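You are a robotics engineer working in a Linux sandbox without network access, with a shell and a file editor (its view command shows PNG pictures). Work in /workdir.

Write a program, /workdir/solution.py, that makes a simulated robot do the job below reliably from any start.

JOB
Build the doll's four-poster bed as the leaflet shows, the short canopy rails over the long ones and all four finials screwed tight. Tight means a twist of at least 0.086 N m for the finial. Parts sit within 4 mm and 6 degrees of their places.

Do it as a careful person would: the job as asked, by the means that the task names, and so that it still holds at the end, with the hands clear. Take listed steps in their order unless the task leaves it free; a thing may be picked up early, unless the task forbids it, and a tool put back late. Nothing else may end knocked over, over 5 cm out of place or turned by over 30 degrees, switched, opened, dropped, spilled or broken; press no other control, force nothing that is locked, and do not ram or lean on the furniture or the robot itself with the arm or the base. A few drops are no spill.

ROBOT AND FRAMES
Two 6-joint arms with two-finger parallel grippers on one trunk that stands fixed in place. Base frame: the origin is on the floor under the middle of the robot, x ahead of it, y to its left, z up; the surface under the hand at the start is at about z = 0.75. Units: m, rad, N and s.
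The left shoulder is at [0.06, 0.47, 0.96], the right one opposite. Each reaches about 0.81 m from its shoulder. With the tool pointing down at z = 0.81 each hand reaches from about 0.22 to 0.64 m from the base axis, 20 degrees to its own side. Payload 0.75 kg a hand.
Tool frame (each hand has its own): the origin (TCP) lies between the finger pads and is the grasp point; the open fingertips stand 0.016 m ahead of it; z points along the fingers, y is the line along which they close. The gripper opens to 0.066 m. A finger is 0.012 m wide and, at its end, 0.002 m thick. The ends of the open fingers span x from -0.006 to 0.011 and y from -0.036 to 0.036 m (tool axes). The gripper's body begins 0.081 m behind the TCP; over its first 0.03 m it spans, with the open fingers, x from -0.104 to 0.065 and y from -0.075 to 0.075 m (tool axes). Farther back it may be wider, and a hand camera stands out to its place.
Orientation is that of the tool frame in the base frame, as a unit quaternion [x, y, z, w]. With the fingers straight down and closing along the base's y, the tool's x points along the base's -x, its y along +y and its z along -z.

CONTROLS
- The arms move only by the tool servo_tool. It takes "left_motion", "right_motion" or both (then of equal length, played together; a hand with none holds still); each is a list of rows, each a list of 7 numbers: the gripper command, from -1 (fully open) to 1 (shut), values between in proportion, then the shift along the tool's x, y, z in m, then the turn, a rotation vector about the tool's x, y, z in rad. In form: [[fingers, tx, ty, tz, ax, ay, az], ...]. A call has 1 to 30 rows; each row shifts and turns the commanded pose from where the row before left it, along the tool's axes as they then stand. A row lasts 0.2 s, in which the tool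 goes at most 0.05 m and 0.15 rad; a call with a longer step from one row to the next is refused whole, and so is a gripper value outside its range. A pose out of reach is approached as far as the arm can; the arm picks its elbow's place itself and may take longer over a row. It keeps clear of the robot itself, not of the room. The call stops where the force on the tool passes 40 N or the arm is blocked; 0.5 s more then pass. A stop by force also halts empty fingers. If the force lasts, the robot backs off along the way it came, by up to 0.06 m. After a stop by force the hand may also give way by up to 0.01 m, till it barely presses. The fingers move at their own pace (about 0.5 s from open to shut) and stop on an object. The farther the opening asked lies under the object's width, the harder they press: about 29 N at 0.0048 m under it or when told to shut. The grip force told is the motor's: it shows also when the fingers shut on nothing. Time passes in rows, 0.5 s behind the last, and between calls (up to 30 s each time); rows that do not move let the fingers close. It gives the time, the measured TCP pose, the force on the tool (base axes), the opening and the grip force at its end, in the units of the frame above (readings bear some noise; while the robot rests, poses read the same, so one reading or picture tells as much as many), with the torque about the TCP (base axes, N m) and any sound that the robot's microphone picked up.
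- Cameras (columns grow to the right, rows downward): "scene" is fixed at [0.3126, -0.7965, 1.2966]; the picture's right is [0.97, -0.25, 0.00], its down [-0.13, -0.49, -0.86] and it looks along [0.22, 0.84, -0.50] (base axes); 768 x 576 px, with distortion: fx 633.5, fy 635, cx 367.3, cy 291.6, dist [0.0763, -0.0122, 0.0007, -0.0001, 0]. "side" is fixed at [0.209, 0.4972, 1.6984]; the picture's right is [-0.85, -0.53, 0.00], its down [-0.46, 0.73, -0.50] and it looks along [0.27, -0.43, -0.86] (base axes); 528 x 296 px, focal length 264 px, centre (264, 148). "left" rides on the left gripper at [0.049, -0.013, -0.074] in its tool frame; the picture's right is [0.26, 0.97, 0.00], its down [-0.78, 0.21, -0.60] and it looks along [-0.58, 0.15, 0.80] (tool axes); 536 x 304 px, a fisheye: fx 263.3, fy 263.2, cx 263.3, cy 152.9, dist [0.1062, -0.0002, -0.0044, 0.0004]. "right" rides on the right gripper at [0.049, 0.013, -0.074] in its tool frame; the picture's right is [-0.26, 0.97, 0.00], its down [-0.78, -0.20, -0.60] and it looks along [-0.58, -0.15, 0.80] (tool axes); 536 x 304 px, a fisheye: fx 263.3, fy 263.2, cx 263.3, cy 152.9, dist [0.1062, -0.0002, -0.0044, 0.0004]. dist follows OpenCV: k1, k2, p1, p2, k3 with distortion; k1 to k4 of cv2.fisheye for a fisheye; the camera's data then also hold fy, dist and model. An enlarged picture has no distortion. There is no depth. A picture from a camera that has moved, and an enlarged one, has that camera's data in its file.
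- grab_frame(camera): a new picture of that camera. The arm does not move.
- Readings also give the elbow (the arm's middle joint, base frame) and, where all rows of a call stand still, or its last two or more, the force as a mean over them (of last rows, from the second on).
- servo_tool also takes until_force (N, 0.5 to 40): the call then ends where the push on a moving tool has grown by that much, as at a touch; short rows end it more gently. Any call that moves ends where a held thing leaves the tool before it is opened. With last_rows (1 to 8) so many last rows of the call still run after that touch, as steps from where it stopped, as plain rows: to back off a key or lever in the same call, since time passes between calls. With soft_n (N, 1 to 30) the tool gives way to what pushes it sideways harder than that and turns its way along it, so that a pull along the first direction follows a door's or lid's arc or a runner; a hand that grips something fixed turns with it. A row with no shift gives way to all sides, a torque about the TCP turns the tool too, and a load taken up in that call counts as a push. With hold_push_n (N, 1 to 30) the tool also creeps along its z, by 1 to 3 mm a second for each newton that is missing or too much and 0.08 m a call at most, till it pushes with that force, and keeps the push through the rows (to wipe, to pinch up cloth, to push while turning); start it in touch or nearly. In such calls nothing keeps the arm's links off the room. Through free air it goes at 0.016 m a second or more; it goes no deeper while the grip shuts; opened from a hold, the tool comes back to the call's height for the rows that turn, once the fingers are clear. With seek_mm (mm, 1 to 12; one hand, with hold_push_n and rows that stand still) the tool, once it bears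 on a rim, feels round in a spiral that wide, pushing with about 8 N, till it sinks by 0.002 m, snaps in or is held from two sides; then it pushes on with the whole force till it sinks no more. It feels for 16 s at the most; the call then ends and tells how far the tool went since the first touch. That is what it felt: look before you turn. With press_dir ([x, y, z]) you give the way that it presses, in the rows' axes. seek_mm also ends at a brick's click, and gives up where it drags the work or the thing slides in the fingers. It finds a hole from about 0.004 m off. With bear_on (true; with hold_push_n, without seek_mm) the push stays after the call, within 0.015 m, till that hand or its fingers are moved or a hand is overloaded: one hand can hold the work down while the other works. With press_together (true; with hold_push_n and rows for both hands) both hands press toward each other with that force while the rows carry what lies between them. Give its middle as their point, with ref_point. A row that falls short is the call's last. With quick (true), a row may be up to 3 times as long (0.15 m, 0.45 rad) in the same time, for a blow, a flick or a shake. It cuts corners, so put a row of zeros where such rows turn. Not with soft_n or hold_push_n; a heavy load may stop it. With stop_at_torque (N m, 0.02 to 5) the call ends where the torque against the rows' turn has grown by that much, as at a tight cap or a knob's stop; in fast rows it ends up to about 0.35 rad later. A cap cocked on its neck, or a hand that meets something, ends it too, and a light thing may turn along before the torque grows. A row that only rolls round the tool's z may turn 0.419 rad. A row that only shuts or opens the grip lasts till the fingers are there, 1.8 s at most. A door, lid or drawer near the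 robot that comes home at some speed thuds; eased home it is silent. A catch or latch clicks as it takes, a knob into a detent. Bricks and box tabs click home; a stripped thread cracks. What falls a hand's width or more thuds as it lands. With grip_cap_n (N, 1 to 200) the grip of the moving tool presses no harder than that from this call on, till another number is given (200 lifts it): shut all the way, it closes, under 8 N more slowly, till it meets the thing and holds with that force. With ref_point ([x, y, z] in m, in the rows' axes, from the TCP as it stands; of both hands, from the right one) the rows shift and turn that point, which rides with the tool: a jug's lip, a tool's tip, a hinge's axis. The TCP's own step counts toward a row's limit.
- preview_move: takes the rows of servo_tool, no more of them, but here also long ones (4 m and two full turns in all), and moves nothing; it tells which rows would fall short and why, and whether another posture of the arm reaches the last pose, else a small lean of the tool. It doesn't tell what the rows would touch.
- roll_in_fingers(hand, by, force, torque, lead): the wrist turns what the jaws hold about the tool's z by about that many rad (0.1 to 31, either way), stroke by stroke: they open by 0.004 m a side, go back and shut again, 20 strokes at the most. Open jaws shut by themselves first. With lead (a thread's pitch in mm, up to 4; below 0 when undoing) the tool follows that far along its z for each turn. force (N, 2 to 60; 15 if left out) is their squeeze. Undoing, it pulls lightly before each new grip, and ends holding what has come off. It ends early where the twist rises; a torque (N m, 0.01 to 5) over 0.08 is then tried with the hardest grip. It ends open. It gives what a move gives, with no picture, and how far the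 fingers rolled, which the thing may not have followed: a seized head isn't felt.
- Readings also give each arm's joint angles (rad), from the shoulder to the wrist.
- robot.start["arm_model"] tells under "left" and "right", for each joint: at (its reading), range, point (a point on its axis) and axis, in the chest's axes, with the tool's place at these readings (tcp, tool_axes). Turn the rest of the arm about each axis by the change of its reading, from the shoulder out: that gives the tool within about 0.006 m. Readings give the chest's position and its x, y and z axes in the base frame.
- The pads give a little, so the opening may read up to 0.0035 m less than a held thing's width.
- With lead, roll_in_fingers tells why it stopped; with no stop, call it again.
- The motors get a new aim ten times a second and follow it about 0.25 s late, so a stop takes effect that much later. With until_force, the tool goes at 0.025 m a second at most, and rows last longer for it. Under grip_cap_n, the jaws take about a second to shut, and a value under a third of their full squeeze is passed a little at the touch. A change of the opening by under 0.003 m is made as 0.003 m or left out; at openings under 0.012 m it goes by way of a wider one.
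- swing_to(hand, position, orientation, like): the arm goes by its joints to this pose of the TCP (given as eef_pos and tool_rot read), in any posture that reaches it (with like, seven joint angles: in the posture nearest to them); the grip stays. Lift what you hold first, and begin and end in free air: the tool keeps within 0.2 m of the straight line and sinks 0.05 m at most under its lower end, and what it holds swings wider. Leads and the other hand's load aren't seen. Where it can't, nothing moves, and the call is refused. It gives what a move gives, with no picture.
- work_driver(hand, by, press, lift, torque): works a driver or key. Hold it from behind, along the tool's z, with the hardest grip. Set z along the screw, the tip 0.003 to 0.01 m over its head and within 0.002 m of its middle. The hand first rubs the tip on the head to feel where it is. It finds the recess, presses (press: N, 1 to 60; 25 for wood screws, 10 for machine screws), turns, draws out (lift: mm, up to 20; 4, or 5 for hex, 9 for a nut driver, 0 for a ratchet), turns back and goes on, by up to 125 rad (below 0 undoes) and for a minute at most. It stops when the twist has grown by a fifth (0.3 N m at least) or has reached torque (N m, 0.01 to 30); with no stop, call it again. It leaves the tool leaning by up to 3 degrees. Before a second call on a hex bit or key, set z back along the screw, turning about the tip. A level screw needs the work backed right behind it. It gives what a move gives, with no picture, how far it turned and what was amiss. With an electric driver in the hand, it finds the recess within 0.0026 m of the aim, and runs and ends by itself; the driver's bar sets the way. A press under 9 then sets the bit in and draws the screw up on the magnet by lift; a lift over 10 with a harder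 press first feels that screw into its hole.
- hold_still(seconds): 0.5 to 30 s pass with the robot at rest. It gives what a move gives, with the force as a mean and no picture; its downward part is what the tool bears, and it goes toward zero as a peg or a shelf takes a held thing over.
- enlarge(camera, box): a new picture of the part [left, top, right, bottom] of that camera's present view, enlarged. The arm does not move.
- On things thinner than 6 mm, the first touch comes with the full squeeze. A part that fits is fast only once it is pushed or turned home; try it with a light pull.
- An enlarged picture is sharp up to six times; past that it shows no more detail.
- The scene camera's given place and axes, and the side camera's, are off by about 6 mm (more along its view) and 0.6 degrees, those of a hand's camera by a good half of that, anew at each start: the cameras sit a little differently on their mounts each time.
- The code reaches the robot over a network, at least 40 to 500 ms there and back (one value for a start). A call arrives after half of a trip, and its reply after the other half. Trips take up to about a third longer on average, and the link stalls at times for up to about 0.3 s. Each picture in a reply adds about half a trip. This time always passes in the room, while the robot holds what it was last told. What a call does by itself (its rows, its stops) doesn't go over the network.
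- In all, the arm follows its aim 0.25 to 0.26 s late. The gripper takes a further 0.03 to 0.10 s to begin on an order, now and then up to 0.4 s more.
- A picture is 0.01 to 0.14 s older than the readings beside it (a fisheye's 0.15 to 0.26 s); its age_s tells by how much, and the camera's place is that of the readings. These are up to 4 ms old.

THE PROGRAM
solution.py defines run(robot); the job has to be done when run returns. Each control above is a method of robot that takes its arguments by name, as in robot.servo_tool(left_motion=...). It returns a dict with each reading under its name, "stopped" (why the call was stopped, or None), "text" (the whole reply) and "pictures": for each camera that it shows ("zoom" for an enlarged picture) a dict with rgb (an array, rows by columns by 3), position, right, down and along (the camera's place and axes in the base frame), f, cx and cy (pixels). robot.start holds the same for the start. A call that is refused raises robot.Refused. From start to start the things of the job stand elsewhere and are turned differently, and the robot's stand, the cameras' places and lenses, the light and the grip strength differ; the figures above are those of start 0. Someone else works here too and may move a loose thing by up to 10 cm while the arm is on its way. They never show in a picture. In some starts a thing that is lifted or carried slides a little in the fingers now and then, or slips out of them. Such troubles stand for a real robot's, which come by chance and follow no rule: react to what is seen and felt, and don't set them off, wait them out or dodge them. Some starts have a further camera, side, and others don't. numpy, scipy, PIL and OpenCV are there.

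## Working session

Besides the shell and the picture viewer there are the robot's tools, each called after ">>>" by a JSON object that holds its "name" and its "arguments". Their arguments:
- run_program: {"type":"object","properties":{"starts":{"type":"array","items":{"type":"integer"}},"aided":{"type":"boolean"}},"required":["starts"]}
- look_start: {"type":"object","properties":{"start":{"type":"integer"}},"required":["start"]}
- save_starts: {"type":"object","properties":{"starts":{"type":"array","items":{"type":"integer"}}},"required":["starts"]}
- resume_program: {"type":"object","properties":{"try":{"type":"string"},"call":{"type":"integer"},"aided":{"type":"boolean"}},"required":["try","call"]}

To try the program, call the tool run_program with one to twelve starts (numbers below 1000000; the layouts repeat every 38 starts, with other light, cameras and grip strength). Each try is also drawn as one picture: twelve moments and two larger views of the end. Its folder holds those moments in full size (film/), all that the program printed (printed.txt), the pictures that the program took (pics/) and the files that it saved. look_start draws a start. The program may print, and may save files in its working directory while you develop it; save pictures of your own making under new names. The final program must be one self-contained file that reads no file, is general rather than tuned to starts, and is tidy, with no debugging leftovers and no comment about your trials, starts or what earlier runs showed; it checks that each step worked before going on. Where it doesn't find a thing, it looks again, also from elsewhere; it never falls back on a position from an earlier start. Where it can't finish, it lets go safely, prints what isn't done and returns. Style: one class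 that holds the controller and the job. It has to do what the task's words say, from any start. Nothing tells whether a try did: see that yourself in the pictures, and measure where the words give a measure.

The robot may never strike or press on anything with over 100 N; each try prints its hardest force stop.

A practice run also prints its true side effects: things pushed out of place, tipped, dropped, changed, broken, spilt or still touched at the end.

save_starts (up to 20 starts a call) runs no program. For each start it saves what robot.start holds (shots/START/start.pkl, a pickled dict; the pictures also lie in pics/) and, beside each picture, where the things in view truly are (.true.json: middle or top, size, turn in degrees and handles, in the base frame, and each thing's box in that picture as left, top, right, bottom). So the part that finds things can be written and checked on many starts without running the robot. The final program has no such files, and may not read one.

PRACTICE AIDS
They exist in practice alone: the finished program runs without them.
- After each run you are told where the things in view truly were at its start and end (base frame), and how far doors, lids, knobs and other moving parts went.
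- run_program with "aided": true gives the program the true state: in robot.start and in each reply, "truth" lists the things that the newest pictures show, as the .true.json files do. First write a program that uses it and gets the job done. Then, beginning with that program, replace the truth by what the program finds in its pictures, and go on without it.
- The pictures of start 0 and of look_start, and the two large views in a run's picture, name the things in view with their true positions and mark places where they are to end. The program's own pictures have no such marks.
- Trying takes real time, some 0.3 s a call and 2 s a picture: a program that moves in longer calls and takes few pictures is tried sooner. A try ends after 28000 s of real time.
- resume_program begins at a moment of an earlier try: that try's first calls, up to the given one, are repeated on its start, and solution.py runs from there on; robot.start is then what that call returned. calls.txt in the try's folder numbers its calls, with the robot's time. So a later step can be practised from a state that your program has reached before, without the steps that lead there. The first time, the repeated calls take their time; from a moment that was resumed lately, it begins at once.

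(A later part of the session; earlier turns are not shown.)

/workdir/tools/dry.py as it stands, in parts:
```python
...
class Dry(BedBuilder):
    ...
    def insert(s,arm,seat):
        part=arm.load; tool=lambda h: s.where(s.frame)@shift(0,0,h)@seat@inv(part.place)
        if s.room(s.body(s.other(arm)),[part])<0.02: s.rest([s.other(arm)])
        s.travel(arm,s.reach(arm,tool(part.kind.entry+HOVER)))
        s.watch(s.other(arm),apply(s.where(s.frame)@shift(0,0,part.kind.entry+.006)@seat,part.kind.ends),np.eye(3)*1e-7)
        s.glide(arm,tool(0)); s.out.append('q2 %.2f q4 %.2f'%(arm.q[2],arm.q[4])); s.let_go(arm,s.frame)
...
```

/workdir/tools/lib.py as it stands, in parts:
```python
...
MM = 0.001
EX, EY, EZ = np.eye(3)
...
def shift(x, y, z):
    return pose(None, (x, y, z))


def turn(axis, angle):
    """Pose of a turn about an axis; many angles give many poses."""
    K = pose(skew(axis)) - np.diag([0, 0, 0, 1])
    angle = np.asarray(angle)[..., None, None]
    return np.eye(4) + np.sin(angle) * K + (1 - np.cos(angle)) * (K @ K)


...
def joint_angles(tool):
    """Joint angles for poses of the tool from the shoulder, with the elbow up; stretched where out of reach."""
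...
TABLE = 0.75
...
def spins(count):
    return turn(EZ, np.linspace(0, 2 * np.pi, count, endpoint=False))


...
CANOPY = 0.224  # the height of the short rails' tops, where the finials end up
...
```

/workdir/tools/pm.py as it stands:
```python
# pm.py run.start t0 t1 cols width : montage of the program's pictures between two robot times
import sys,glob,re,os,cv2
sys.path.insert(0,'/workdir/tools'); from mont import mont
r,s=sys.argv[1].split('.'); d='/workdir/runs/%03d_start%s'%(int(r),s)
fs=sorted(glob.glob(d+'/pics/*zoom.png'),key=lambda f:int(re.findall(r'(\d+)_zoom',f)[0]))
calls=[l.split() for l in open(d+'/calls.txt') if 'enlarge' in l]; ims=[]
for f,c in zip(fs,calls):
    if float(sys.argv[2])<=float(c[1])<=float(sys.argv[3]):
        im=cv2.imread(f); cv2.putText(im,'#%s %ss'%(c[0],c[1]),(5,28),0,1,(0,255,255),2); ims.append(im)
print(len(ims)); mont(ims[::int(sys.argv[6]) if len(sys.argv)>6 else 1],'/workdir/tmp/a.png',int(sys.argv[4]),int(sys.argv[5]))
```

```bash
cd /workdir && sed -n 1,150p src/20*.py; OPENBLAS_NUM_THREADS=1 python3 tools/dry.py -v 28 > tmp/d28.txt 2>&1 & OPENBLAS_NUM_THREADS=1 python3 tools/dry.py -v 29 > tmp/d29.txt 2>&1; wait; cat tmp/d28.txt tmp/d29.txt
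```

```text
# ---------------------------------------------------------------- the kit (sizes in mm)

TABLE = 0.75
OTHER, RED, PALE, GREY, BRASS = range(5)  # materials
CORNERS = list(itertools.product((-135, 135), (80, -80)))
POCKETS = (-87, -29, 29, 87)
STUD = np.array([0, 0, 189 * MM])  # the top of a post


def spins(count):
    return turn(EZ, np.linspace(0, 2 * np.pi, count, endpoint=False))


def holds(width, points, depths, tilts, cost, faces=(pose(),), leans=(0,)):
    """Ways to grip a part across the y of some faces, at points that lie a depth beyond the TCP.

    With a lean the fingers close in askew, and the part swings square between them as it is lifted.
    """
    grips = []
    for (x, y, z), depth, tilt, face, flip, lean in itertools.product(points, depths, tilts, faces, spins(2), leans):
        at, askew = shift(x * MM, y * MM, z * MM) @ face @ turn(EY, np.pi - np.radians(tilt)) @ flip, abs(np.sin(lean))
        grips.append(Record(tool=at @ shift(-3 * MM, 0, -depth * MM), width=width * MM, span=(width + 11 * askew) * MM,
                            approach=at @ turn(EX, lean) @ shift(-3 * MM, 0, -(depth + 5.6 * askew) * MM),
                            cost=cost(x + y, z, depth, tilt) + 16 * askew))
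    return grips


def kind(name, model, grips=(), alike=2, entry=0, ends=((0, 0, 0),), rests=(pose(),), grain=2.5):
    """A sort of thing, with its shape and the grips that leave the hand room.

    It looks alike in so many turns about z, its ends enter their seat by entry, it can lie in the rests,
    and it is sought in pictures at the given grain.
    """
    def gap(tool, opening):
        balls = moved(tool, np.r_[hand_balls(1, opening), HAND_CAMERA * (1, -1, 1, 1)])
        return (distance(model, balls[:, :3]) - balls[:, 3]).min()

    grips = [g for g in grips if gap(g.tool, g.width + 16 * MM) > 5 * MM and gap(g.approach, g.span + 12 * MM) > 3 * MM]
    rests = [shift(*-apply(T, model.middle)[:2], -apply(T, model.corners)[:, 2].min()) @ T for T in rests]
    sort = Record(name=name, model=model, alike=spins(alike), entry=entry * MM, ends=np.array(ends) * MM,
                  rests=rests, grain=grain * MM, turned_over=pose())
    sort.grips, sort.widths, sort.approaches, sort.spans, sort.costs = (
        np.array([getattr(g, field) for g in grips]) for field in ('tool', 'width', 'approach', 'span', 'cost'))
    return sort


def strip(name, length, width, height, stations, entry, holes=()):
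    """A slat or a canopy rail."""
    rims = [circle(x, z, 3.45, (0, up), (0, up)) for x in holes for z, up in ((height, 1), (0, -1))]
    model = shape(blocks(RED if holes else PALE, [slab(0, 0, length, width, 0, height)]), marks=rims, rounding=0.8)
    points = [(x, 0, height / 2) for x in stations]
    grips = holds(width, points, (7, 17.5 - height / 2), range(-60, 61, 10),
                  lambda x, z, depth, tilt: (x / 100) ** 2 + (tilt / 60) ** 2 + depth / 3)
    grips += holds(height, points, (10,), range(-45, 46, 15), lambda x, *_: 4 + (x / 100) ** 2,
                   turn(EX, (np.pi / 2, -np.pi / 2)), (0, 0.3, -0.3, 0.6, -0.6))
    for roll in (0.12, 0.25, 0.45):
        grips += holds(width * np.cos(roll) + height * np.sin(roll), points, (10,), range(-30, 31, 15),
                       lambda x, *_: 4 + 30 * roll + (x / 100) ** 2, turn(EX, (roll, -roll)))
    sort = kind(name, model, grips, entry=entry, ends=np.outer(holes or (-76, 76), EX), rests=turn(EX, (0, np.pi / 2)),
                grain=length / 60)
    sort.turned_over = shift(0, 0, height * MM) @ turn(EX, np.pi)
    return sort


def board(name, height):
    """A headboard or footboard."""
    def arch(y):
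        return height - 89.4 + np.sqrt(89.4 ** 2 - y ** 2)
    tongue = [(-40, 13), (-40, 0), (40, 0), (40, 13)]
    panel = [(62, 13)] + [(y, arch(y)) for y in np.linspace(62, -62, 15)] + [(-62, 13)]
    model = shape(plate(RED, tongue + panel, 8, (slice(4), slice(4, None))), rounding=0.8)
    top, faces = [(0, y, arch(y) - 18) for y in (-44, -22, 0, 22, 44)], [turn(EZ, np.pi / 2)]
    rim = [(0, y, z) for y in (-54, -32, 0, 32, 54) for z in (arch(y) - 10, 8 + 13 * (abs(y) > 40))]
    grips = holds(8, top, (0,), range(-90, 91, 15), lambda x, z, depth, tilt: (x / 30) ** 2 + (tilt / 60) ** 2, faces)
    grips += holds(8, rim, (10,), range(-180, 180, 20), lambda *_: 7, faces, (0, 0.4, -0.4, 0.7, -0.7))
    leaning = turn(EY, np.radians((30, 60)))[:, None] @ turn(EX, np.radians((0, 90, 160, 200, 270)))
    return kind(name, model, grips, entry=13, ends=np.outer((-40, 40), EY), grain=5,
                rests=[*turn(EY, (0, np.pi / 2)), *leaning.reshape(-1, 4, 4)])


def post():
    profile = [(42, 7), (47, 10), (52, 7), (59, 9), (67, 9.9), (149, 6.9), (154, 9), (165, 9)]
    model = shape(blocks(RED, [slab(0, 0, 10.8, 10.8, 0, 17), slab(0, 0, 19.8, 19.8, 17, 42)]),
                  turned(RED, profile, [-1]), turned(BRASS, [(165, 2.9), (188, 2.9), (189, 2)], [-1]), rounding=0.8)
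    grips = [g for z in (72, 100, 128, 158) for g in holds(
        2 * np.interp(z, *np.transpose(profile)), [(0, 0, z)], (0,), (0, 20, 35, 50, 65, 80, 95, 115),
        lambda x, z, depth, tilt: z / 60 + (tilt / 70) ** 2, spins(16))]
    grips += [g for z in (72, 100, 128) for g in holds(
        2 * np.interp(z, *np.transpose(profile)), [(0, 0, z)], (9,), (50, 70, 90, 110, 130), lambda *_: 5, spins(16))]
    return kind('post', model, grips, alike=4, entry=17, rests=turn(EY, np.radians((0, 65, 90, 115))), grain=3.2)


def finial():
    profile = [(0, 7.5), (3.5, 10.5), (12, 10.5), (17.5, 9.4), (22.5, 5.5), (26, 1.3)]
    model = shape(turned(BRASS, profile, range(5)), marks=[circle(0, 26, 1.3, (0, 1), (0, 1))])
    grips = holds(21, [(0, 0, 9.5)], (5, 10), (0, 15, 25, 35, 45, 55, 65, 78, 90, 110),
                  lambda x, z, depth, tilt: (tilt / 50) ** 2 + depth / 10, spins(24))
    grips += holds(26, [(0, 0, 13)], (10,), (0,), lambda *_: 6, spins(24) @ turn(EX, np.pi / 2))
    return kind('finial', model, grips, alike=24, entry=2.8, rests=turn(EY, (0, np.radians(95))))


def frame():
    beams = [slab(x, y, 26, 26, 24, 60) for x, y in CORNERS]
    beams += [slab(0, y, 250, 16, 28, 56) for y in (-80, 80)] + [slab(x, 0, 20, 140, 28, 56) for x in (-135, 135)]
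    cuts = [slab(x, y, 11.4, 11.4, 42, 70) for x, y in CORNERS]
    cuts += [slab(x, 0, 8.4, 80.4, 42, 70) for x in (-135, 135)] + [slab(x, 0, 27, 164.2, 50, 70) for x in POCKETS]
    feet = Record(solids=blocks(RED, [slab(x, y, 16, 16, 0, 24) for x, y in CORNERS]).solids, edges=[], flanks=[])
    return kind('frame', shape(blocks(RED, beams, cuts), feet, rounding=0.5), grain=6)


def tray(name, base, fittings, contents):
    """A tray of the kit with the parts that come on it, as (kind, x, y, z); only its upper edges show well."""
    pieces = [blocks(GREY, [base]), blocks(PALE, fittings)]
    for piece in pieces:
        piece.edges = [e for e in piece.edges if e[0, 8] + e[0, 11] > 0]
    result = kind(name, shape(*pieces, rounding=1), alike=1, grain=5.7)
    result.contents = [(sort, shift(x * MM, y * MM, z * MM)) for sort, x, y, z in contents]
    return result


FRAME, POST, FINIAL = frame(), post(), finial()
HEADBOARD, FOOTBOARD = board('headboard', 105), board('footboard', 68)
SLAT = strip('slat', 163, 26, 10, (-66, -50, -30, 0, 30, 50, 66), 6)
LONG_RAIL = strip('long rail', 298, 18, 8, range(-105, 106, 35), 24, (-135, 135))
SHORT_RAIL = strip('short rail', 188, 18, 8, (-72, -50, -25, 0, 25, 50, 72), 16, (-80, 80))
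TRAYS = [
    tray('rail tray', slab(0, 0, 322, 84, 0, 8), [slab(x, 0, 10, 76, 8, 16) for x in (-90, 90)],
         [(LONG_RAIL, 0, y, 16) for y in (-26, 26)]),
    tray('slat tray', slab(0, 0, 210, 330, 0, 8), [slab(x, 0, 10, 316, 8, 16) for x in (-50, 50)],
         [(SLAT, 0, y, 16) for y in (-142, -84, -26, 32)] + [(SHORT_RAIL, 0, y, 16) for y in (88, 142)]),
    tray('post tray', slab(0, 4.5, 230, 301, 0, 8), [slab(0, 0, 170, 132, 8, 22), slab(0, 135, 210, 34, 8, 26)],
         [(HEADBOARD, -45, 0, 9), (FOOTBOARD, 45, 0, 9)] + [(POST, x, 135, 9) for x in (-84, -28, 28, 84)])]
ROBOT_STAND = kind('stand', shape(blocks(OTHER, [slab(-100, 0, 580, 1400, 0, 835), slab(-200, 0, 400, 500, 835, 1800)]
                                         + [slab(20, y, 290, 220, 835, 990) for y in (-470, 470)])))
LEAFLET = kind('leaflet', shape(plate(OTHER, [(140, 0), (340, 0), (295, 280), (280, 280)], 500)))

# The leaflet's steps, as (kind, seat). The frame's x points to the foot end, its y away from the robot.
STEPS = [(sort, shift(x * MM, y * MM, z * MM) @ turn(EZ, np.radians(yaw))) for sort, x, y, z, yaw in (
    [(SLAT, x, 0, 50, 90) for x in POCKETS]
    + [(HEADBOARD, -135, 0, 43, 0), (FOOTBOARD, 135, 0, 43, 0)]
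    + [(POST, x, y, 43, 0) for x, y in CORNERS]
    + [(LONG_RAIL, 0, y, 208, 0) for y in (80, -80)]
    + [(SHORT_RAIL, x, 0, 216, 90) for x in (-135, 135)]
    + [(FINIAL, x, y, 230, 0) for x, y in CORNERS])]

PATCHES = [np.array([x, y]) for x in (0.36, 0.6) for y in (-0.5, -0.25, 0, 0.25, 0.5)]  # these cover the table
INLAND = 0.42  # from here on, what falls is safe from the table's near edge
BACK = shift(0, 0, -0.045)  # where the tool waits before it closes in on a part
  28 0 slat pick l(-40,0,13 t50 w26) q2 0.79 q4 0.90 2.9s
  28 1 slat pick l(72,0,16 t30 w26) over r(-32,0,12 t20 w26) q2 0.83 q4 1.08 3.2s
  28 2 slat pick l(-74,0,15 t40 w26) over r(31,0,12 t10 w26) q2 0.95 q4 1.14 2.8s
  28 3 slat pick l(-74,0,15 t40 w26) over r(31,0,12 t10 w26) q2 1.21 q4 1.01 2.7s
  28 4 headboard pick r(0,-22,84 t15 w8) over l(0,22,84 t60 w8) q2 1.16 q4 0.81 2.7s
  28 5 footboard pick r(0,0,50 t0 w8) q2 0.91 q4 1.35 0.9s
  28 6 post pick r(0,0,158 t80 w18) q2 0.60 q4 0.43 3.3s
  28 7 post pick r(0,0,72 t35 w19) q2 0.87 q4 0.87 1.4s
  28 8 post pick r(0,0,72 t35 w19) q2 0.96 q4 1.00 1.2s
  28 9 post pick r(0,0,72 t35 w19) q2 1.85 q4 0.63 1.2s
  28 10 long rail pick l(-75,0,17 t20 w18) over r(0,-10,4 t90 w8) q2 1.22 q4 0.91 4.5s
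  28 11 long rail pick r(5,0,17 t20 w18) q2 0.97 q4 1.35 1.1s
  28 12 short rail pick l(-29,0,9 t40 w18) q2 0.74 q4 1.16 1.4s
  28 13 short rail pick l(-72,-2,14 t14 w19) over r(54,0,10 t30 w18) q2 1.57 q4 0.89 1.5s
  28 14 finial pick r(-10,0,12 t78 w21) q2 0.64 q4 0.45 2.1s
  28 15 finial pick r(-9,0,14 t65 w21) q2 0.83 q4 1.14 2.2s
  28 16 finial pick r(6,1,18 t35 w21) q2 1.03 q4 0.92 1.2s
  28 17 finial pick r(-9,0,14 t65 w21) q2 1.15 q4 1.78 1.9s
28 [ 570. -102.] calls 185 rows 1954 overs 6 downs 0 cpu 38 l5/t55 r15/t45 l17/t45 r43/t0
  29 0 slat pick l(4,0,10 t40 w26) q2 1.11 q4 0.91 2.6s
  29 1 slat pick l(-34,0,10 t40 w26) q2 0.74 q4 1.11 3.1s
  29 2 slat pick l(-74,0,15 t40 w26) over r(31,0,12 t10 w26) q2 1.07 q4 1.08 3.2s
  29 3 slat pick l(-72,0,16 t30 w26) over r(51,0,12 t10 w26) q2 1.41 q4 0.92 2.5s
  29 4 headboard pick r(0,-22,84 t15 w8) over l(0,22,84 t60 w8) q2 1.54 q4 0.94 2.3s
  29 5 footboard pick r(0,0,50 t0 w8) q2 1.04 q4 1.30 0.9s
  29 6 post pick r(0,0,158 t80 w18) q2 0.79 q4 0.44 3.8s
  29 7 post pick r(0,0,72 t35 w19) q2 0.99 q4 0.82 1.6s
  29 8 post pick r(0,0,72 t35 w19) q2 1.08 q4 0.95 1.2s
  29 9 post pick r(0,0,72 t35 w19) q2 1.91 q4 0.61 0.8s
  29 10 long rail pick l(-115,0,13 t50 w18) q2 0.81 q4 1.10 1.7s
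  29 11 long rail pick r(5,0,17 t20 w18) q2 1.08 q4 1.30 1.5s
  29 12 short rail pick l(-30,0,17 t20 w18) q2 0.93 q4 1.39 1.1s
  29 13 short rail pick l(-34,0,14 t40 w18) over r(28,0,10 t30 w18) q2 1.54 q4 0.88 2.3s
  29 14 finial pick r(-9,0,14 t65 w21) q2 0.65 q4 0.48 4.2s
  29 15 finial pick r(5,-3,18 t35 w21) q2 0.82 q4 1.08 2.4s
  29 16 finial pick r(-10,0,12 t78 w21) q2 0.82 q4 1.48 1.9s
  29 17 finial pick r(-7,7,13 t90 w26) down [ 47. -39.] up-0 pick r(-5,5,17 t45 w21) q2 1.91 q4 0.70 3.9s
29 [510. -52.] calls 181 rows 1937 overs 4 downs 1 cpu 41 r17/t45 l43/t0 r43/t0 l14/t45
```

```bash
cd /workdir && sed -n 150,175p src/20*.py; cat src/76*.py; cat > tmp/st.py <<'E'
import sys; sys.path.insert(0,'/workdir/tools')
from dry import *
for r in np.arange(0.70,0.79,0.01):
    out=[]
    for tilt in (45,55,60,65,70,78,85,90):
        g=spins(144)@shift(0,0,0.0095)@turn(EY,np.pi-np.radians(tilt))@shift(-3*MM,0,-10*MM)
        q=joint_angles(shift(r,0,TABLE+CANOPY-0.96)@g)
        ok=(q[:,2]>0.43)&(q[:,4]>0.35); ok2=(q[:,2]>0.43)&(q[:,4]>0.22); ok3=q[:,2]>0.43
        out.append('t%d %3d %3d %3d %.2f|'%(tilt,ok.sum()*2.5,ok2.sum()*2.5,ok3.sum()*2.5,q[0,4]))
    print('%.2f'%r,*out)
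E
python3 tmp/st.py
```

```text
BACK = shift(0, 0, -0.045)  # where the tool waits before it closes in on a part
HOVER = 0.015  # how far a carried part stays over its seat
CANOPY = 0.224  # the height of the short rails' tops, where the finials end up
PITCH = 0.001  # of the finials' thread
TIGHT = 0.086  # the twist that a finial must bear, in N m
NOTCHES = 48  # a finial is turned in so many steps to the full turn
LIGHT, FIRM, UNCAPPED = 6, 25, 200  # limits for the grip, in N
EMPTY = 0.003  # fingers that shut farther than this hold nothing
PLAY = 0.012  # how much wider than a part the fingers open
CRAMPED = 20  # the cost of a grip that leaves less room than is wanted
COVERED = 60  # the cost of taking a part from under another

    # ------------------------------------------------------------ fitting parts

    def supports(self, sort, seat):
        """What takes each end of a part in a seat: the frame, or the post that stands there."""
        posts = [thing for thing in self.family(self.frame) if thing.kind is POST and seat[2, 3] > STUD[2]]
        return [min(posts, key=lambda post: np.linalg.norm(post.place[:2, 3] - end[:2]), default=self.frame)
                for end in apply(seat, sort.ends)]

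    def lean(self, sort, seat):
        """How far the studs for a part's ends stand to the side of their places."""
        return np.array([(apply(support.place, STUD) - end) * (1, 1, 0) * (support.kind is POST)
                         for support, end in zip(self.supports(sort, seat), apply(seat, sort.ends))])

    def offset(self, part, seat):
        """Where a part's ends are against what takes them, in the frame's axes."""
        ends = apply(inv(self.where(self.frame)) @ self.where(part), part.kind.ends)
        return ends - apply(seat, part.kind.ends) - self.lean(part.kind, seat)

    def over(self, part, seat, height, aside=0):
        """The pose of the tool that holds a part at a height over its seat, its ends so far aside."""
        moves, levers = self.lean(part.kind, seat) + aside, part.kind.ends @ seat[:3, :3].T
        yaw = np.cross(levers, moves)[:, 2].sum() / ((levers ** 2).sum() + 1e-9)
        return self.where(self.frame) @ shift(*moves.mean(0) + height * EZ) @ seat @ turn(EZ, yaw) @ inv(part.place)

    def doubt_of_ends(self, part, seat):
        rates = [self.where(part)[:3, :3] @ adjoint(shift(*-end))[:3] @ self.relation(part, support)
                 for end, support in zip(part.kind.ends, self.supports(part.kind, seat))]
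        return np.mean([r @ self.covariance @ r.T for r in rates], 0)

    def watch(self, arm, points, doubt):
        """Takes a hand where its camera best clears up a doubt (3 by 3) about the level position of some points."""
        q, eyes = self.viewpoints(arm, points.mean(0), (0.16, 0.4), (12, 65))
        other = self.other(arm)
        in_the_way, cost = self.body(other), 0.03 * np.abs(q - arm.q).max(1)
        screens = [thing for thing in self.things + self.keep_outs if thing is not other.load]
        fingers = hand_balls(arm.side, WIDEST)[:2 * len(FINGER)]
        for point in points:
            sight, away = unit(eyes - point), np.linalg.norm(eyes - point, axis=1)
            line = np.pad(np.linspace(point, eyes, 25, axis=1), ((0, 0), (0, 0), (0, 1)))[:, 3:]
            hidden = (gap_between(line, in_the_way) < 0.008) | (self.cast(point, eyes - point, screens)[0] < 1)
            hidden |= gap_between(moved(inv(self.tool_at(arm, q)), line), fingers) < 0.006
            gained = (np.eye(3) - sight[:, :, None] * sight[:, None]) / (0.6 * MM * away[:, None, None]) ** 2
            left = np.linalg.inv(np.linalg.inv(doubt) + gained)
            cost += np.sqrt(left[:, 0, 0] + left[:, 1, 1]) / MM + hidden
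        if len(q):
            self.travel(arm, q[cost.argmin()], WIDEST)

    def sight(self, arms, part):
        """Looks at a part's ends and at the bed round them, which may have moved; tells whether both show."""
        ends, before = apply(self.where(part), part.kind.ends), self.snapshot()
        bed = [thing for thing in self.family(self.frame) if thing is self.frame
               or thing is not part and distance(thing.kind.model, apply(inv(self.where(thing)), ends)).min() < 0.03]
        views = self.inspect(arms, ends, bed + [part])
        if any(self.belied(views, [thing]) for thing in bed):
            quality, unmoved = self.agreement(views, bed), self.snapshot()
            self.restore(before)
            self.suspect(self.frame)
            for thing in bed + [part]:
                self.track(views, thing)
            if (self.agreement(views, bed) or 0) < quality + 0.05:
                self.restore(unmoved)
        return not (self.belied(views, bed) or self.belied(views, [part]))

    def verify(self, arms, part):
        if not self.sight(arms, part):
            raise RuntimeError(f'the {part.kind.name} or the bed is not where it should be')

    def jostled(self, part, seat):
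        """Allows for what a touch between a part and its seat may have moved."""
        self.loosen(self.frame, (0.2, 0.2, 0, 0, 0, 1))
        for thing in [part] + [support for support in self.supports(part.kind, seat) if support.kind is POST]:
            self.suspect(thing, 0.001)

    def line_up(self, arm, seat, wanted):
        """Gauges a held part against its seat, from further sides till it is as sure as wanted; gives its offset."""
        part, arms = arm.load, [self.other(arm), arm]
        for _ in range(2):
            if self.sight(arms, part) and np.trace(self.doubt_of_ends(part, seat)) < wanted ** 2:
                break
            ends = apply(self.where(part), part.kind.ends)
            ends[:, 2] = (self.where(self.frame) @ seat)[2, 3] + part.kind.entry + 0.006
            self.watch(self.other(arm), ends, self.doubt_of_ends(part, seat))
        else:
            self.verify(arms, part)
        return self.offset(part, seat)

    def lower(self, arm, seat, height, aside=0):
        """Lowers a held part toward a height over its seat; gives where its ends have got to."""
        self.glide(arm, self.over(arm.load, seat, height, aside), pace=0.002, free=False)
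        self.jostled(arm.load, seat)
        return self.line_up(arm, seat, 0.9 * MM)

    def insert(self, arm, seat):
        """Lowers a held part into its seat; where it lands on the rim, it is lifted and lowered again."""
        part, entry, drift, planned = arm.load, arm.load.kind.entry, 0, arm.load.place
        if self.room(self.body(self.other(arm)), [part]) < 0.02:  # a hand that is still at the bed could be shut in
            self.rest([self.other(arm)])
        self.travel(arm, self.reach(arm, self.over(part, seat, entry + HOVER)))
        self.jostled(part, seat)
        for attempt in range(20):
            if attempt % 5 == 0:
                self.line_up(arm, seat, 0.4 * MM / (1 + attempt))
            slid = differ(inv(planned), inv(part.place), 0.006, 0.12)
            if slid and np.isinf(self.grip_costs(arm, part, self.over(part, seat, 0)[None], arm.opening, -MM)[0]):
                raise RuntimeError(f'the {part.kind.name} has slid in the fingers')
            self.glide(arm, self.over(part, seat, entry + 0.005, -drift), pace=0.003)
            offset = self.lower(arm, seat, entry - 0.005, -drift)
            if offset[:, 2].max() < entry - 0.0016:
                for height, slack in ((-0.003, 0), (-0.006, 0), (-0.01, entry / 6)):
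                    if self.lower(arm, seat, height)[:, 2].max() < 0.0012 + slack:
                        return
            drift = 0.85 * drift + 0.3 * np.clip(offset, -0.003, 0.003) * (1, 1, 0)
            self.glide(arm, self.over(part, seat, entry + 0.01), pace=0.004)
        raise RuntimeError(f'the {part.kind.name} does not go into its place')
0.70 t45  57  57  57 0.80| t55  82  82  82 0.44| t60  75  92  92 0.28| t65  70  80  97 0.13| t70  70  85 102 0.02| t78  80 102 102 0.26| t85 107 107 107 0.45| t90 107 107 107 0.58|
0.71 t45  42  42  42 0.85| t55  72  72  72 0.48| t60  70  82  82 0.31| t65  60  75  87 0.16| t70  60  75  92 0.00| t78  75  97  97 0.23| t85 102 102 102 0.42| t90 102 102 102 0.55|
0.72 t45  17  17  17 0.93| t55  62  62  62 0.52| t60  70  72  72 0.35| t65  55  75  82 0.19| t70  55  70  87 0.03| t78  65  85  92 0.20| t85  97  97  97 0.39| t90  97  97  97 0.52|
0.73 t45   0   0   0 1.07| t55  52  52  52 0.56| t60  67  67  67 0.39| t65  50  72  72 0.22| t70  55  65  82 0.07| t78  60  75  87 0.17| t85  87  87  87 0.36| t90  92  92  92 0.49|
0.74 t45   0   0   0 1.07| t55  42  42  42 0.62| t60  57  57  57 0.43| t65  50  67  67 0.26| t70  45  55  72 0.10| t78  50  60  77 0.14| t85  70  82  82 0.33| t90  82  82  82 0.46|
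0.75 t45   0   0   0 1.07| t55  22  22  22 0.70| t60  42  42  42 0.48| t65  45  57  57 0.30| t70  35  50  62 0.14| t78  45  55  72 0.10| t85  60  77  77 0.29| t90  77  77  77 0.42|
0.76 t45   0   0   0 1.06| t55   0   0   0 0.85| t60  27  27  27 0.55| t65  47  47  47 0.35| t70  35  50  57 0.18| t78  30  45  62 0.06| t85  45  67  67 0.26| t90  72  72  72 0.39|
0.77 t45   0   0   0 1.06| t55   0   0   0 0.85| t60   0   0   0 0.67| t65  32  32  32 0.42| t70  25  47  47 0.24| t78  25  40  57 0.02| t85  35  60  62 0.21| t90  55  62  62 0.34|
0.78 t45   0   0   0 1.05| t55   0   0   0 0.85| t60   0   0   0 0.74| t65   0   0   0 0.52| t70  20  32  32 0.30| t78  20  30  47 0.03| t85  25  40  52 0.17| t90  35  52  52 0.30|
0.79 t45   0   0   0 1.05| t55   0   0   0 0.84| t60   0   0   0 0.74| t65   0   0   0 0.63| t70   0   0   0 0.40| t78   5  15  32 0.09| t85  15  25  42 0.11| t90  20  42  42 0.25|
```

```bash
cd /workdir && cat src/40*.py; sed -n 1,115p src/30*.py
```

```text
    # ------------------------------------------------------------ seeing

    def photograph(self, arm, points):
        """An enlarged picture from a hand's camera that takes in some points."""
        local = apply(inv(self.where(arm.camera)), points)
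        rays = np.clip(local[:, :2] / np.maximum(local[:, 2:], 0.02), (-1.1, -1.3), (1.1, 0.8))
        middle = np.clip((rays.min(0) + rays.max(0)) / 2, (-0.7, -0.58), (0.7, 0.58))
        half = max(1.15 * np.abs(rays - middle).max(), 0.06 / max(np.median(local[:, 2]), 0.06), 0.18)
        ends = np.clip(fisheye(arm.lens, middle + [(-half, 0), (half, 0)]), 3, np.subtract(arm.lens['size'], 3))
        box = [int(v) for v in np.r_[ends.min(0) - 2, ends.max(0) + 3]]
        return self.develop(arm, self.robot.enlarge(camera=arm.name, box=box)['pictures']['zoom'])

    def develop(self, arm, picture):
        axes = Rotation.from_matrix(np.transpose([picture[key] for key in ('right', 'down', 'along')])).as_matrix()
        mount = inv(links(arm.q)[-1]) @ pose(axes, picture['position'] - arm.shoulder)
        image = cv2.GaussianBlur(picture['rgb'].astype(np.float32), (0, 0), 0.7)
        view = Record(camera=arm.camera, lens=inv(CAMERA_MOUNTS[arm.name]) @ mount, f=picture['f'], image=image,
                      centre=np.array([picture['cx'], picture['cy']]) - 0.5, size=np.array(image.shape[1::-1]),
                      tones=cv2.transform(np.log(image + 12), TONE_AXES), slopes={})
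        balls = np.vstack([self.body(each) for each in self.arms])
        view.arm_depth = ball_depths(view, moved(inv(self.eye(view)), balls))
        return view

    def eye(self, view):
        return self.where(view.camera) @ view.lens

    def cast(self, origin, rays, things):
        """How far along each ray a thing is first hit, its material and its number."""
        depth, material, owner = np.full(len(rays), np.inf), np.zeros(len(rays), int), np.full(len(rays), -1)
        for thing in things:
            back = inv(self.where(thing))
            hit, stuff = trace(thing.kind.model, apply(back, origin), rays @ back[:3, :3].T)
            nearer = hit < depth
            depth[nearer], material[nearer], owner[nearer] = hit[nearer], stuff[nearer], thing.number
        return depth, material, owner

    def marks(self, view, group, spacing, alone=False):
        """Where the edges of some things should show, and how they flow as the first of them moves."""
        eye, root, found = self.eye(view), self.where(group[0]), []
        for thing in group:
            T = inv(eye) @ self.where(thing)
            points, tangents, lines = outline(thing.kind.model, inv(T)[:3, 3])
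            found.append((apply(T, points), tangents @ T[:3, :3].T, lines + 1000 * thing.number))
        point, tangent, line = map(np.concatenate, zip(*found))
        pixel = project(view, point)
        marks = Record(point=point, pixel=pixel, line=line, tangent=unit(project(view, point + 1e-4 * tangent) - pixel))
        keep = np.zeros(len(line), bool)
        cell = np.clip(pixel // spacing, -400, 400).astype(int)
        keep[np.unique(line * 10 ** 6 + cell @ (1000, 1), return_index=True)[1]] = True
        if not alone:
            at = np.clip(pixel, 0, view.size - 4).astype(int) // 4
            keep &= (point[:, 2] > 0.02) & ((pixel > 4) & (pixel < view.size - 5)).all(1)
            keep &= view.arm_depth[at[:, 1], at[:, 0]] > np.linalg.norm(point, axis=1)
        marks = subset(marks, keep)
        marks.normal, depth = marks.tangent[:, ::-1] * (-1, 1), marks.point[:, 2]
        marks.scale = view.f / depth
        aside = marks.normal * (1.5 + 0.4 * MM * marks.scale)[:, None]
        rays = sight_rays(view, np.r_[marks.pixel, marks.pixel - aside, marks.pixel + aside]) @ eye[:3, :3].T
        hit, material, owner = (a.reshape(3, -1) for a in self.cast(eye[:3, 3], rays, group if alone else self.things))
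        own = owner == marks.line // 1000
        marks.contrast, marks.outward = TONES[material[2]] - TONES[material[1]], own[1] * 1.0 - own[2]
        T = inv(eye) @ root
        shifts = np.dstack([np.tile(np.eye(2), (len(depth), 1, 1)), -marks.point[:, :2] / depth[:, None]])
        shifts = shifts * marks.scale[:, None, None] @ T[:3, :3]
        marks.flow = np.dstack([shifts, np.cross(apply(inv(T), marks.point)[:, None], shifts)])
        return subset(marks, (hit[0] > depth - 2 * MM) & (own | (hit > depth - 4 * MM)).all(0))

    def match(self, view, thing, doubt, whole=False):
        """Fits a thing's shape to a picture, within a doubt; nothing is believed yet."""
        home, fit = thing.place, None
        marks = self.marks(view, self.family(thing), 9)
        if len(marks.pixel) >= 8:
            step = coarse_step([(view, thinned(marks, 160))], doubt, self.random)
            if np.abs(marks.flow @ step).mean() > 8:
                thing.place = home @ nudge(step)
                marks = self.marks(view, self.family(thing), 9)
                if len(marks.pixel) >= 8:
                    further = coarse_step([(view, thinned(marks, 160))], doubt / 9, self.random)
                    step = twist(nudge(step) @ nudge(further))
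            for slack in (2.5, 1.5):
                thing.place = home @ nudge(step)
                marks = self.marks(view, self.family(thing) if whole else [thing], 5)
                fit = fine_step(view, marks, doubt, step, slack) if len(marks.pixel) >= 12 else None
                step = fit.step if fit else step
        thing.place = home
        return fit

    def observe(self, view, thing):
        """Corrects the beliefs by how a thing shows in a picture, if it fits well enough; gives the fit."""
        rates = self.relation(thing, view.camera)
        fit = self.match(view, thing, rates @ self.covariance @ rates.T)
        if fit and fit.quality > CREDIBLE:
            self.learn(rates, fit.information, fit.pull)
        return fit

    def agreement(self, views, things, least=12):
        """How well some pictures bear out the believed poses of some things, from 0 to 1; None if out of sight."""
        doubt = self.looseness(things[0], (0.1, 0.1, 0.1, 1, 1, 1))
        fits = [fine_step(view, marks, doubt, np.zeros(6), 1)
                for view in views if len((marks := self.marks(view, things, 5)).pixel) >= least]
        return np.average([fit.quality for fit in fits], weights=[len(fit.matched) for fit in fits]) if fits else None

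    def track(self, views, thing):
        """Fits a thing in pictures of one moment, also if it has strayed; gives the agreement."""
        before, outcomes = self.snapshot(), []
        for share, first in [(0, 0)] + list(itertools.product((0.06, 1), range(len(views)))):
            self.restore(before)
            self.suspect(thing, share)
            fits = [fit for view in views[first:] + views[:first] if (fit := self.observe(view, thing))]
            quality, surprise = self.agreement(views, [thing]), max([fit.surprise for fit in fits], default=0)
            if quality is None and not share:
                return None
            merit = (quality or 0) - 0.05 * np.sqrt(share) - 0.002 * surprise ** 2
            outcomes.append((merit, quality or 0, self.snapshot()))
            if merit > 0.76 + 0.04 * bool(share) and surprise < 3.3:
                break
        merit, quality, after = max(outcomes, key=lambda outcome: outcome[0])
        if merit < SURE:
            merit, quality, after = outcomes[0]
        self.restore(after if quality > CREDIBLE else before)
        return quality

    def refit(self, views, part, guess):
        """The pose near a guess that several pictures bear out best, and how well in its weakest direction."""
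        part.place, size = guess, np.ptp(part.kind.model.bounds, axis=0)
        turns = np.minimum(0.02 / np.hypot(np.roll(size, 1), np.roll(size, 2)), 0.4)
        for share in (1, 0.25, 0.03):
            middle = part.place @ shift(*part.kind.model.middle)
            doubt = share * self.looseness(part, (10, 10, 10, *turns * 1000), middle)
            sights = [(view, thinned(marks, 90))
                      for view in views if len((marks := self.marks(view, [part], 6)).pixel) >= 8]
            part.place = part.place @ nudge(coarse_step(sights, doubt, self.random)) if sights else part.place
        borne, wanted, doubt = np.zeros(3), np.full(3, 1e-6), self.looseness(part, (0.7, 0.7, 0.7, 5, 5, 5))
        for view in views:
            marks = self.marks(view, [part], 4)
            if len(marks.pixel) >= 12:
                weights = (np.einsum('ij,ijk->ik', marks.normal, marks.flow[..., :3]) / marks.scale[:, None]) ** 2
                borne += fine_step(view, marks, doubt, np.zeros(6), 1.5).matched @ weights
                wanted += weights.sum(0) + 1
        return Record(place=part.place, proof=(borne / wanted).min() * (self.crowding(part) < 3 * MM))

    def crowding(self, part, lift=0):
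        """How deep a part, if raised a little, would lie in another thing; the trays have slots for all but finials."""
        balls = np.r_[part.kind.model.balls[:, :3], [part.kind.model.middle]]
        balls = np.pad(apply(shift(0, 0, lift) @ self.where(part), balls), ((0, 0), (0, 1)))
        return -self.room(balls, [part] + self.trays * (part.kind is not FINIAL) + self.keep_outs)

    def corners(self, thing):
        return apply(self.where(thing), list(itertools.product(*thing.kind.model.bounds.T)))

    def ground(self, points, things):
        """The height of the table, or of the things on it, under some points."""
        above = np.r_[points[:, :2].mean(0), TABLE + 20]
        depth = self.cast(above, np.c_[points[:, :2], np.full(len(points), TABLE)] - above, things)[0]
        return TABLE + 20 * (1 - np.minimum(depth, 1))

    def novelty(self, view, material):
        """How likely every fourth pixel shows a material that no known thing accounts for."""
        eye, grid = self.eye(view), ray_grid(view)
        known = self.cast(eye[:3, 3], grid.reshape(-1, 3) @ eye[:3, :3].T, self.things)[1] == material
        tones = cv2.resize(view.tones, grid.shape[1::-1], interpolation=cv2.INTER_AREA).reshape(-1, 3)
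        usual, plain = self.random.normal(TONES[material], (0.07, 0.07, 0.15), (100, 3)), view.arm_depth.ravel() > 1
        like, unlike = (np.exp(-cdist(tones, self.random.choice(samples, 300), 'sqeuclidean') / 0.05 ** 2).mean(1)
                        for samples in (np.r_[usual, tones[known & plain]], tones[~known | ~plain]))
        return (like / (like + unlike + 0.002) * ~known).reshape(grid.shape[:2])

    def candidates(self, view, thing, middle, within, count=8):
        """The poses at rest, within an area of the table, where a picture looks most like a thing."""
        sort, group, eye, home = thing.kind, self.family(thing), self.eye(view), (thing.parent, thing.place)
        radius = np.linalg.norm(np.ptp(sort.model.bounds, axis=0)) / 2
        scale = view.f / np.linalg.norm(eye[:3, 3] - (*middle, TABLE))
        level = int(np.clip(np.round(np.log2(scale * sort.grain)), 0, 4))
        pitch = 1.4 * 2 ** level / scale
        x, y = np.broadcast_to(within, 2)
        spots = np.mgrid[-x:x:pitch, -y:y:pitch].reshape(2, -1).T + middle
        supports = [other for other in self.things if other not in group and len(sort.grips) and not self.holder(other)]
        spots = np.c_[spots, self.ground(spots, supports)]
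        seen = project(view, apply(inv(eye), spots))
        spots, found = spots[((seen > 0) & (seen < view.size)).all(1)], []
        if not len(spots):
            return []
        centre = spots.mean(0)
        moves = ((spots - centre) @ eye[:3, :3]).astype(np.float32)
        if supports:
            blank(view, level, self.marks(view, supports, 2 ** level).pixel)
            thing.parent, thing.place = None, pose()
            novel = self.novelty(view, sort.model.materials[0])
        for rest in sort.rests:
            full = 2 * np.pi / (len(sort.alike) if rest[2, 2] > 0.99 else 1)
            for yaw in -np.arange(0, full, min(0.5, 2.5 * pitch / radius)):
                thing.parent, thing.place = None, shift(*centre) @ turn(EZ, yaw) @ rest
                marks = thinned(self.marks(view, group, 4, alone=True), int(np.clip(radius / MM, 30, 90)))
                pixels = project(view, marks.point.astype(np.float32) + moves[:, None])
                score = evidence(view, marks, pixels, level)
                if supports:
                    score += sample(novel, (0.7 * pixels + 0.3 * pixels.mean(1, keepdims=True) - 1.5) / 4).mean((0, 2))
                for _ in range(count):
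                    k = score.argmax()
                    found.append((score[k], shift(*spots[k]) @ turn(EZ, yaw) @ rest))
                    score[np.linalg.norm(spots - spots[k], axis=1) < 0.018] = -1
        (thing.parent, thing.place), view.slopes = home, {}
        best, apart = [], 0.007 + 0.15 * radius
        for _, place in sorted(found, key=lambda entry: -entry[0]):
            if len(best) < count and all(np.abs(apply(place - T, sort.model.corners)).max() > apart for T in best):
                best.append(place)
        return best

    def glints(self, view):
        """Places on the table where a picture shows brass of a finial's size that belongs to no known thing."""
        tone, eye = cv2.GaussianBlur(view.tones[..., 1], (0, 0), 1.2), self.eye(view)
        brass = (tone > np.median(tone[::4, ::4][view.arm_depth > 1]) + 0.2).astype(np.uint8)
        for patch in cv2.findContours(brass, cv2.RETR_EXTERNAL, cv2.CHAIN_APPROX_SIMPLE)[0]:
            cv2.fillConvexPoly(brass, cv2.convexHull(patch), 1)
        thickness = cv2.distanceTransform(brass, cv2.DIST_L2, 5)
        known = [apply(self.where(thing), thing.kind.model.bounds[1] * EZ - 0.012 * EZ)
                 for thing in self.things if thing.kind is POST or thing.kind is FINIAL]
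        spots = []
        for _ in range(20):
            _, radius, _, pixel = cv2.minMaxLoc(thickness)
            cv2.circle(thickness, pixel, int(1.7 * radius), 0, -1)
            ray = unit(eye[:3, :3] @ sight_rays(view, np.array([pixel]))[0])
            away = (TABLE + 0.016 - eye[2, 3]) / min(ray[2], -0.01)
            if (away < 0.75 and 0.0045 < radius * away * (ray @ eye[:3, 2]) / view.f < 0.02
                    and self.cast(eye[:3, 3], ray[None], self.keep_outs)[0] > away
                    and np.linalg.norm(np.cross(known + spots - eye[:3, 3], ray), axis=1).min() > 0.015):
                spots.append(eye[:3, 3] + away * ray)
        return spots

    def holder(self, thing):
        return next((arm for arm in self.arms if arm.load is thing), None)

    def viewpoints(self, arm, target, distances, rises):
        """Joint angles, in free air and well off the other arm, from which a hand's camera sees a point."""
        count = 2500
        aims = (shift(*target) @ turn(EZ, self.random.uniform(-np.pi, np.pi, count))
                @ turn(EY, np.pi / 2 + np.radians(self.random.uniform(*rises, count)))
                @ turn(EZ, self.random.uniform(-np.pi, np.pi, count)))
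        aims[:, :3, 3] -= aims[:, :3, 2] * self.random.uniform(*distances, (count, 1))
        q = self.reach(arm, aims @ turn(EX, -0.42) @ inv(arm.camera.place))
        chosen = np.flatnonzero(self.within_range(q) & (q[:, 4] > 0.35))[:250]
        balls = self.balls(arm, q[chosen], WIDEST)
        chosen = chosen[(self.room(balls) > 0.025) & (gap_between(balls, self.body(self.other(arm))) > 0.055)]
        return q[chosen], aims[chosen, :3, 3]


class BedBuilder:
    """Controls both arms and builds the bed.

    All poses hang in one tree (arms, cameras, trays, parts) and share one covariance, so that each
    picture corrects the arms' own errors as well as the places of the things that it shows.
    """

    def __init__(self, robot):
        self.robot = robot
        self.random = np.random.default_rng(0)
        self.nodes, self.things, self.covariance = [], [], np.zeros((0, 0))
        self.arms = [self.add_arm('left', 1), self.add_arm('right', -1)]
        self.frame, *self.trays = self.bases = [self.add_thing(sort, None, pose(), 0) for sort in [FRAME] + TRAYS]
        for tray in self.trays:
            for sort, place in tray.kind.contents:
                self.add_thing(sort, tray, place, (1, 1, 0.5, 10, 10, 10))
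        self.finials = [self.add_thing(FINIAL, None, pose(), 0) for _ in CORNERS]
        self.keep_outs = [self.add_node(None, pose(), 0, kind=ROBOT_STAND),
                          self.add_node(self.trays[2], shift(-0.306, 0.062, 0), 0, kind=LEAFLET)]
        self.hidden, self.tight, self.shunned, self.surveyed, self.checked = [], [], [], False, False
        self.read(robot.start)

    # ------------------------------------------------------------ what is believed

    def add_node(self, parent, place, doubt, **more):
        """A pose in its parent's axes; doubts are given in mm and mrad."""
        number = len(self.nodes)
        node = Record(number=number, parent=parent, place=place, screws=np.eye(6),
                      states=slice(6 * number, 6 * number + 6), **more)
        self.covariance = block_diag(self.covariance, np.diag((np.ones(6) * doubt / 1000) ** 2))
        self.nodes.append(node)
        return node

    def add_arm(self, name, side):
        shoulder = SHOULDER * (1, side, 1)
        base = self.add_node(None, shift(*shoulder), (6, 6, 1.5, 7, 7, 1))
        joints = self.add_node(base, pose(), (18, 10, 8, 50, 30, 35))
        tool = self.add_node(joints, pose(), 0)
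        camera = self.add_node(tool, CAMERA_MOUNTS[name], (3.5, 3, 5, 5, 5, 4))
        lens = {key: self.robot.start['pictures'][name][key] for key in ('f', 'cx', 'cy', 'dist')}
        lens['size'] = self.robot.start['pictures'][name]['rgb'].shape[1::-1]
        return Record(name=name, side=side, shoulder=shoulder, signs=np.array([-side, 1, 1, -side, 1, -side]),
                      base=base, joints=joints, tool=tool, camera=camera, lens=lens,
                      offsets=np.zeros(6), q=np.zeros(6), aim=None, opening=WIDEST, grip=WIDEST, load=None)

    def add_thing(self, sort, parent, place, doubt):
        self.things.append(self.add_node(parent, place, doubt, kind=sort))
        return self.things[-1]

    def other(self, arm):
        return self.arms[arm is self.arms[0]]

    def where(self, node):
        return pose() if node is None else self.where(node.parent) @ node.place

    def family(self, thing):
        return [thing] + [other for other in self.things if other.parent is thing]

    def sensitivity(self, node):
        """How a node's pose in the base frame changes with all the states."""
        if node is None:
            return np.zeros((6, len(self.covariance)))
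        rates = self.sensitivity(node.parent)
        rates[:, node.states] = adjoint(self.where(node)) @ node.screws
        return rates

    def relation(self, node, reference):
        """How a node's pose against another changes with all the states, in the node's own axes."""
        return adjoint(inv(self.where(node))) @ (self.sensitivity(node) - self.sensitivity(reference))

    def attach(self, node, parent):
        change = np.eye(len(self.covariance))
        change[node.states] = self.relation(node, parent)
        self.covariance = change @ self.covariance @ change.T
        node.place, node.parent = inv(self.where(parent)) @ self.where(node), parent

    def looseness(self, node, doubt, about=None):
        """The covariance of a node that may have moved about a pose (else about its middle, in base axes)."""
        if about is None:
            about = shift(*apply(self.where(node), node.kind.model.middle))
        root = adjoint(inv(self.where(node)) @ about) * np.divide(doubt, 1000)
        return root @ root.T

    def loosen(self, node, doubt, about=None):
        self.covariance[node.states, node.states] += self.looseness(node, doubt, about)

    def reset(self, node, parent, place, doubt):
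        node.parent, node.place = parent, place
        self.covariance[node.states] = self.covariance[:, node.states] = 0
        self.covariance[node.states, node.states] = np.diag((np.ones(6) * doubt / 1000) ** 2)

    def learn(self, rates, information, pull):
        """Takes in a measurement of one relation, given in information form."""
        shared = self.covariance @ rates.T
        gain = shared @ np.linalg.inv(np.eye(6) + information @ rates @ shared)
        change = gain @ pull
        self.covariance -= gain @ information @ shared.T
        self.covariance = (self.covariance + self.covariance.T) / 2 + np.diag((0.06 * change) ** 2)
        for node in self.nodes:
            node.place = node.place @ nudge(change[node.states])
        for arm in self.arms:
            arm.offsets = arm.offsets + change[arm.joints.states]
            self.pose_joints(arm)

    def assume(self, node, reference, place, doubt, about=pose()):
        """Takes in that a node has a place against another, to within a doubt about a pose on the node."""
        information = np.diag((1000 / np.array(doubt)) ** 2)
        miss = twist(inv(self.where(node) @ about) @ self.where(reference) @ place @ about)
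        self.learn(adjoint(inv(about)) @ self.relation(node, reference), information, information @ miss)

    def snapshot(self):
        return self.covariance.copy(), [node.place for node in self.nodes], [arm.offsets for arm in self.arms]
```

```bash
cd /workdir && python3 tools/pm.py 38.29 390 470 4 380 && awk '$2>400 && $2<480' runs/038_start29/calls.txt | awk '{printf "%s:%s:%s ", $1,$2,substr($4,1,1)}'
```

```text
10
172:401.8:s 173:402.2:e 174:407.9:s 175:414.7:s 176:415.0:e 177:416.7:s 178:421.4:s 179:426.5:s 180:426.9:e 181:430.2:s 182:430.6:e 183:436.9:s 184:437.3:e 185:443.7:s 186:444.1:e 187:447.3:s 188:447.7:e 189:451.8:s 190:452.2:e 191:460.7:s 192:462.8:s 193:466.7:s 194:467.1:e 195:468.7:s 196:470.6:s 197:472.1:s 198:473.2:s 199:474.7:s 200:476.6:s 201:476.9:e 202:477.5:e 203:479.1:s 
```

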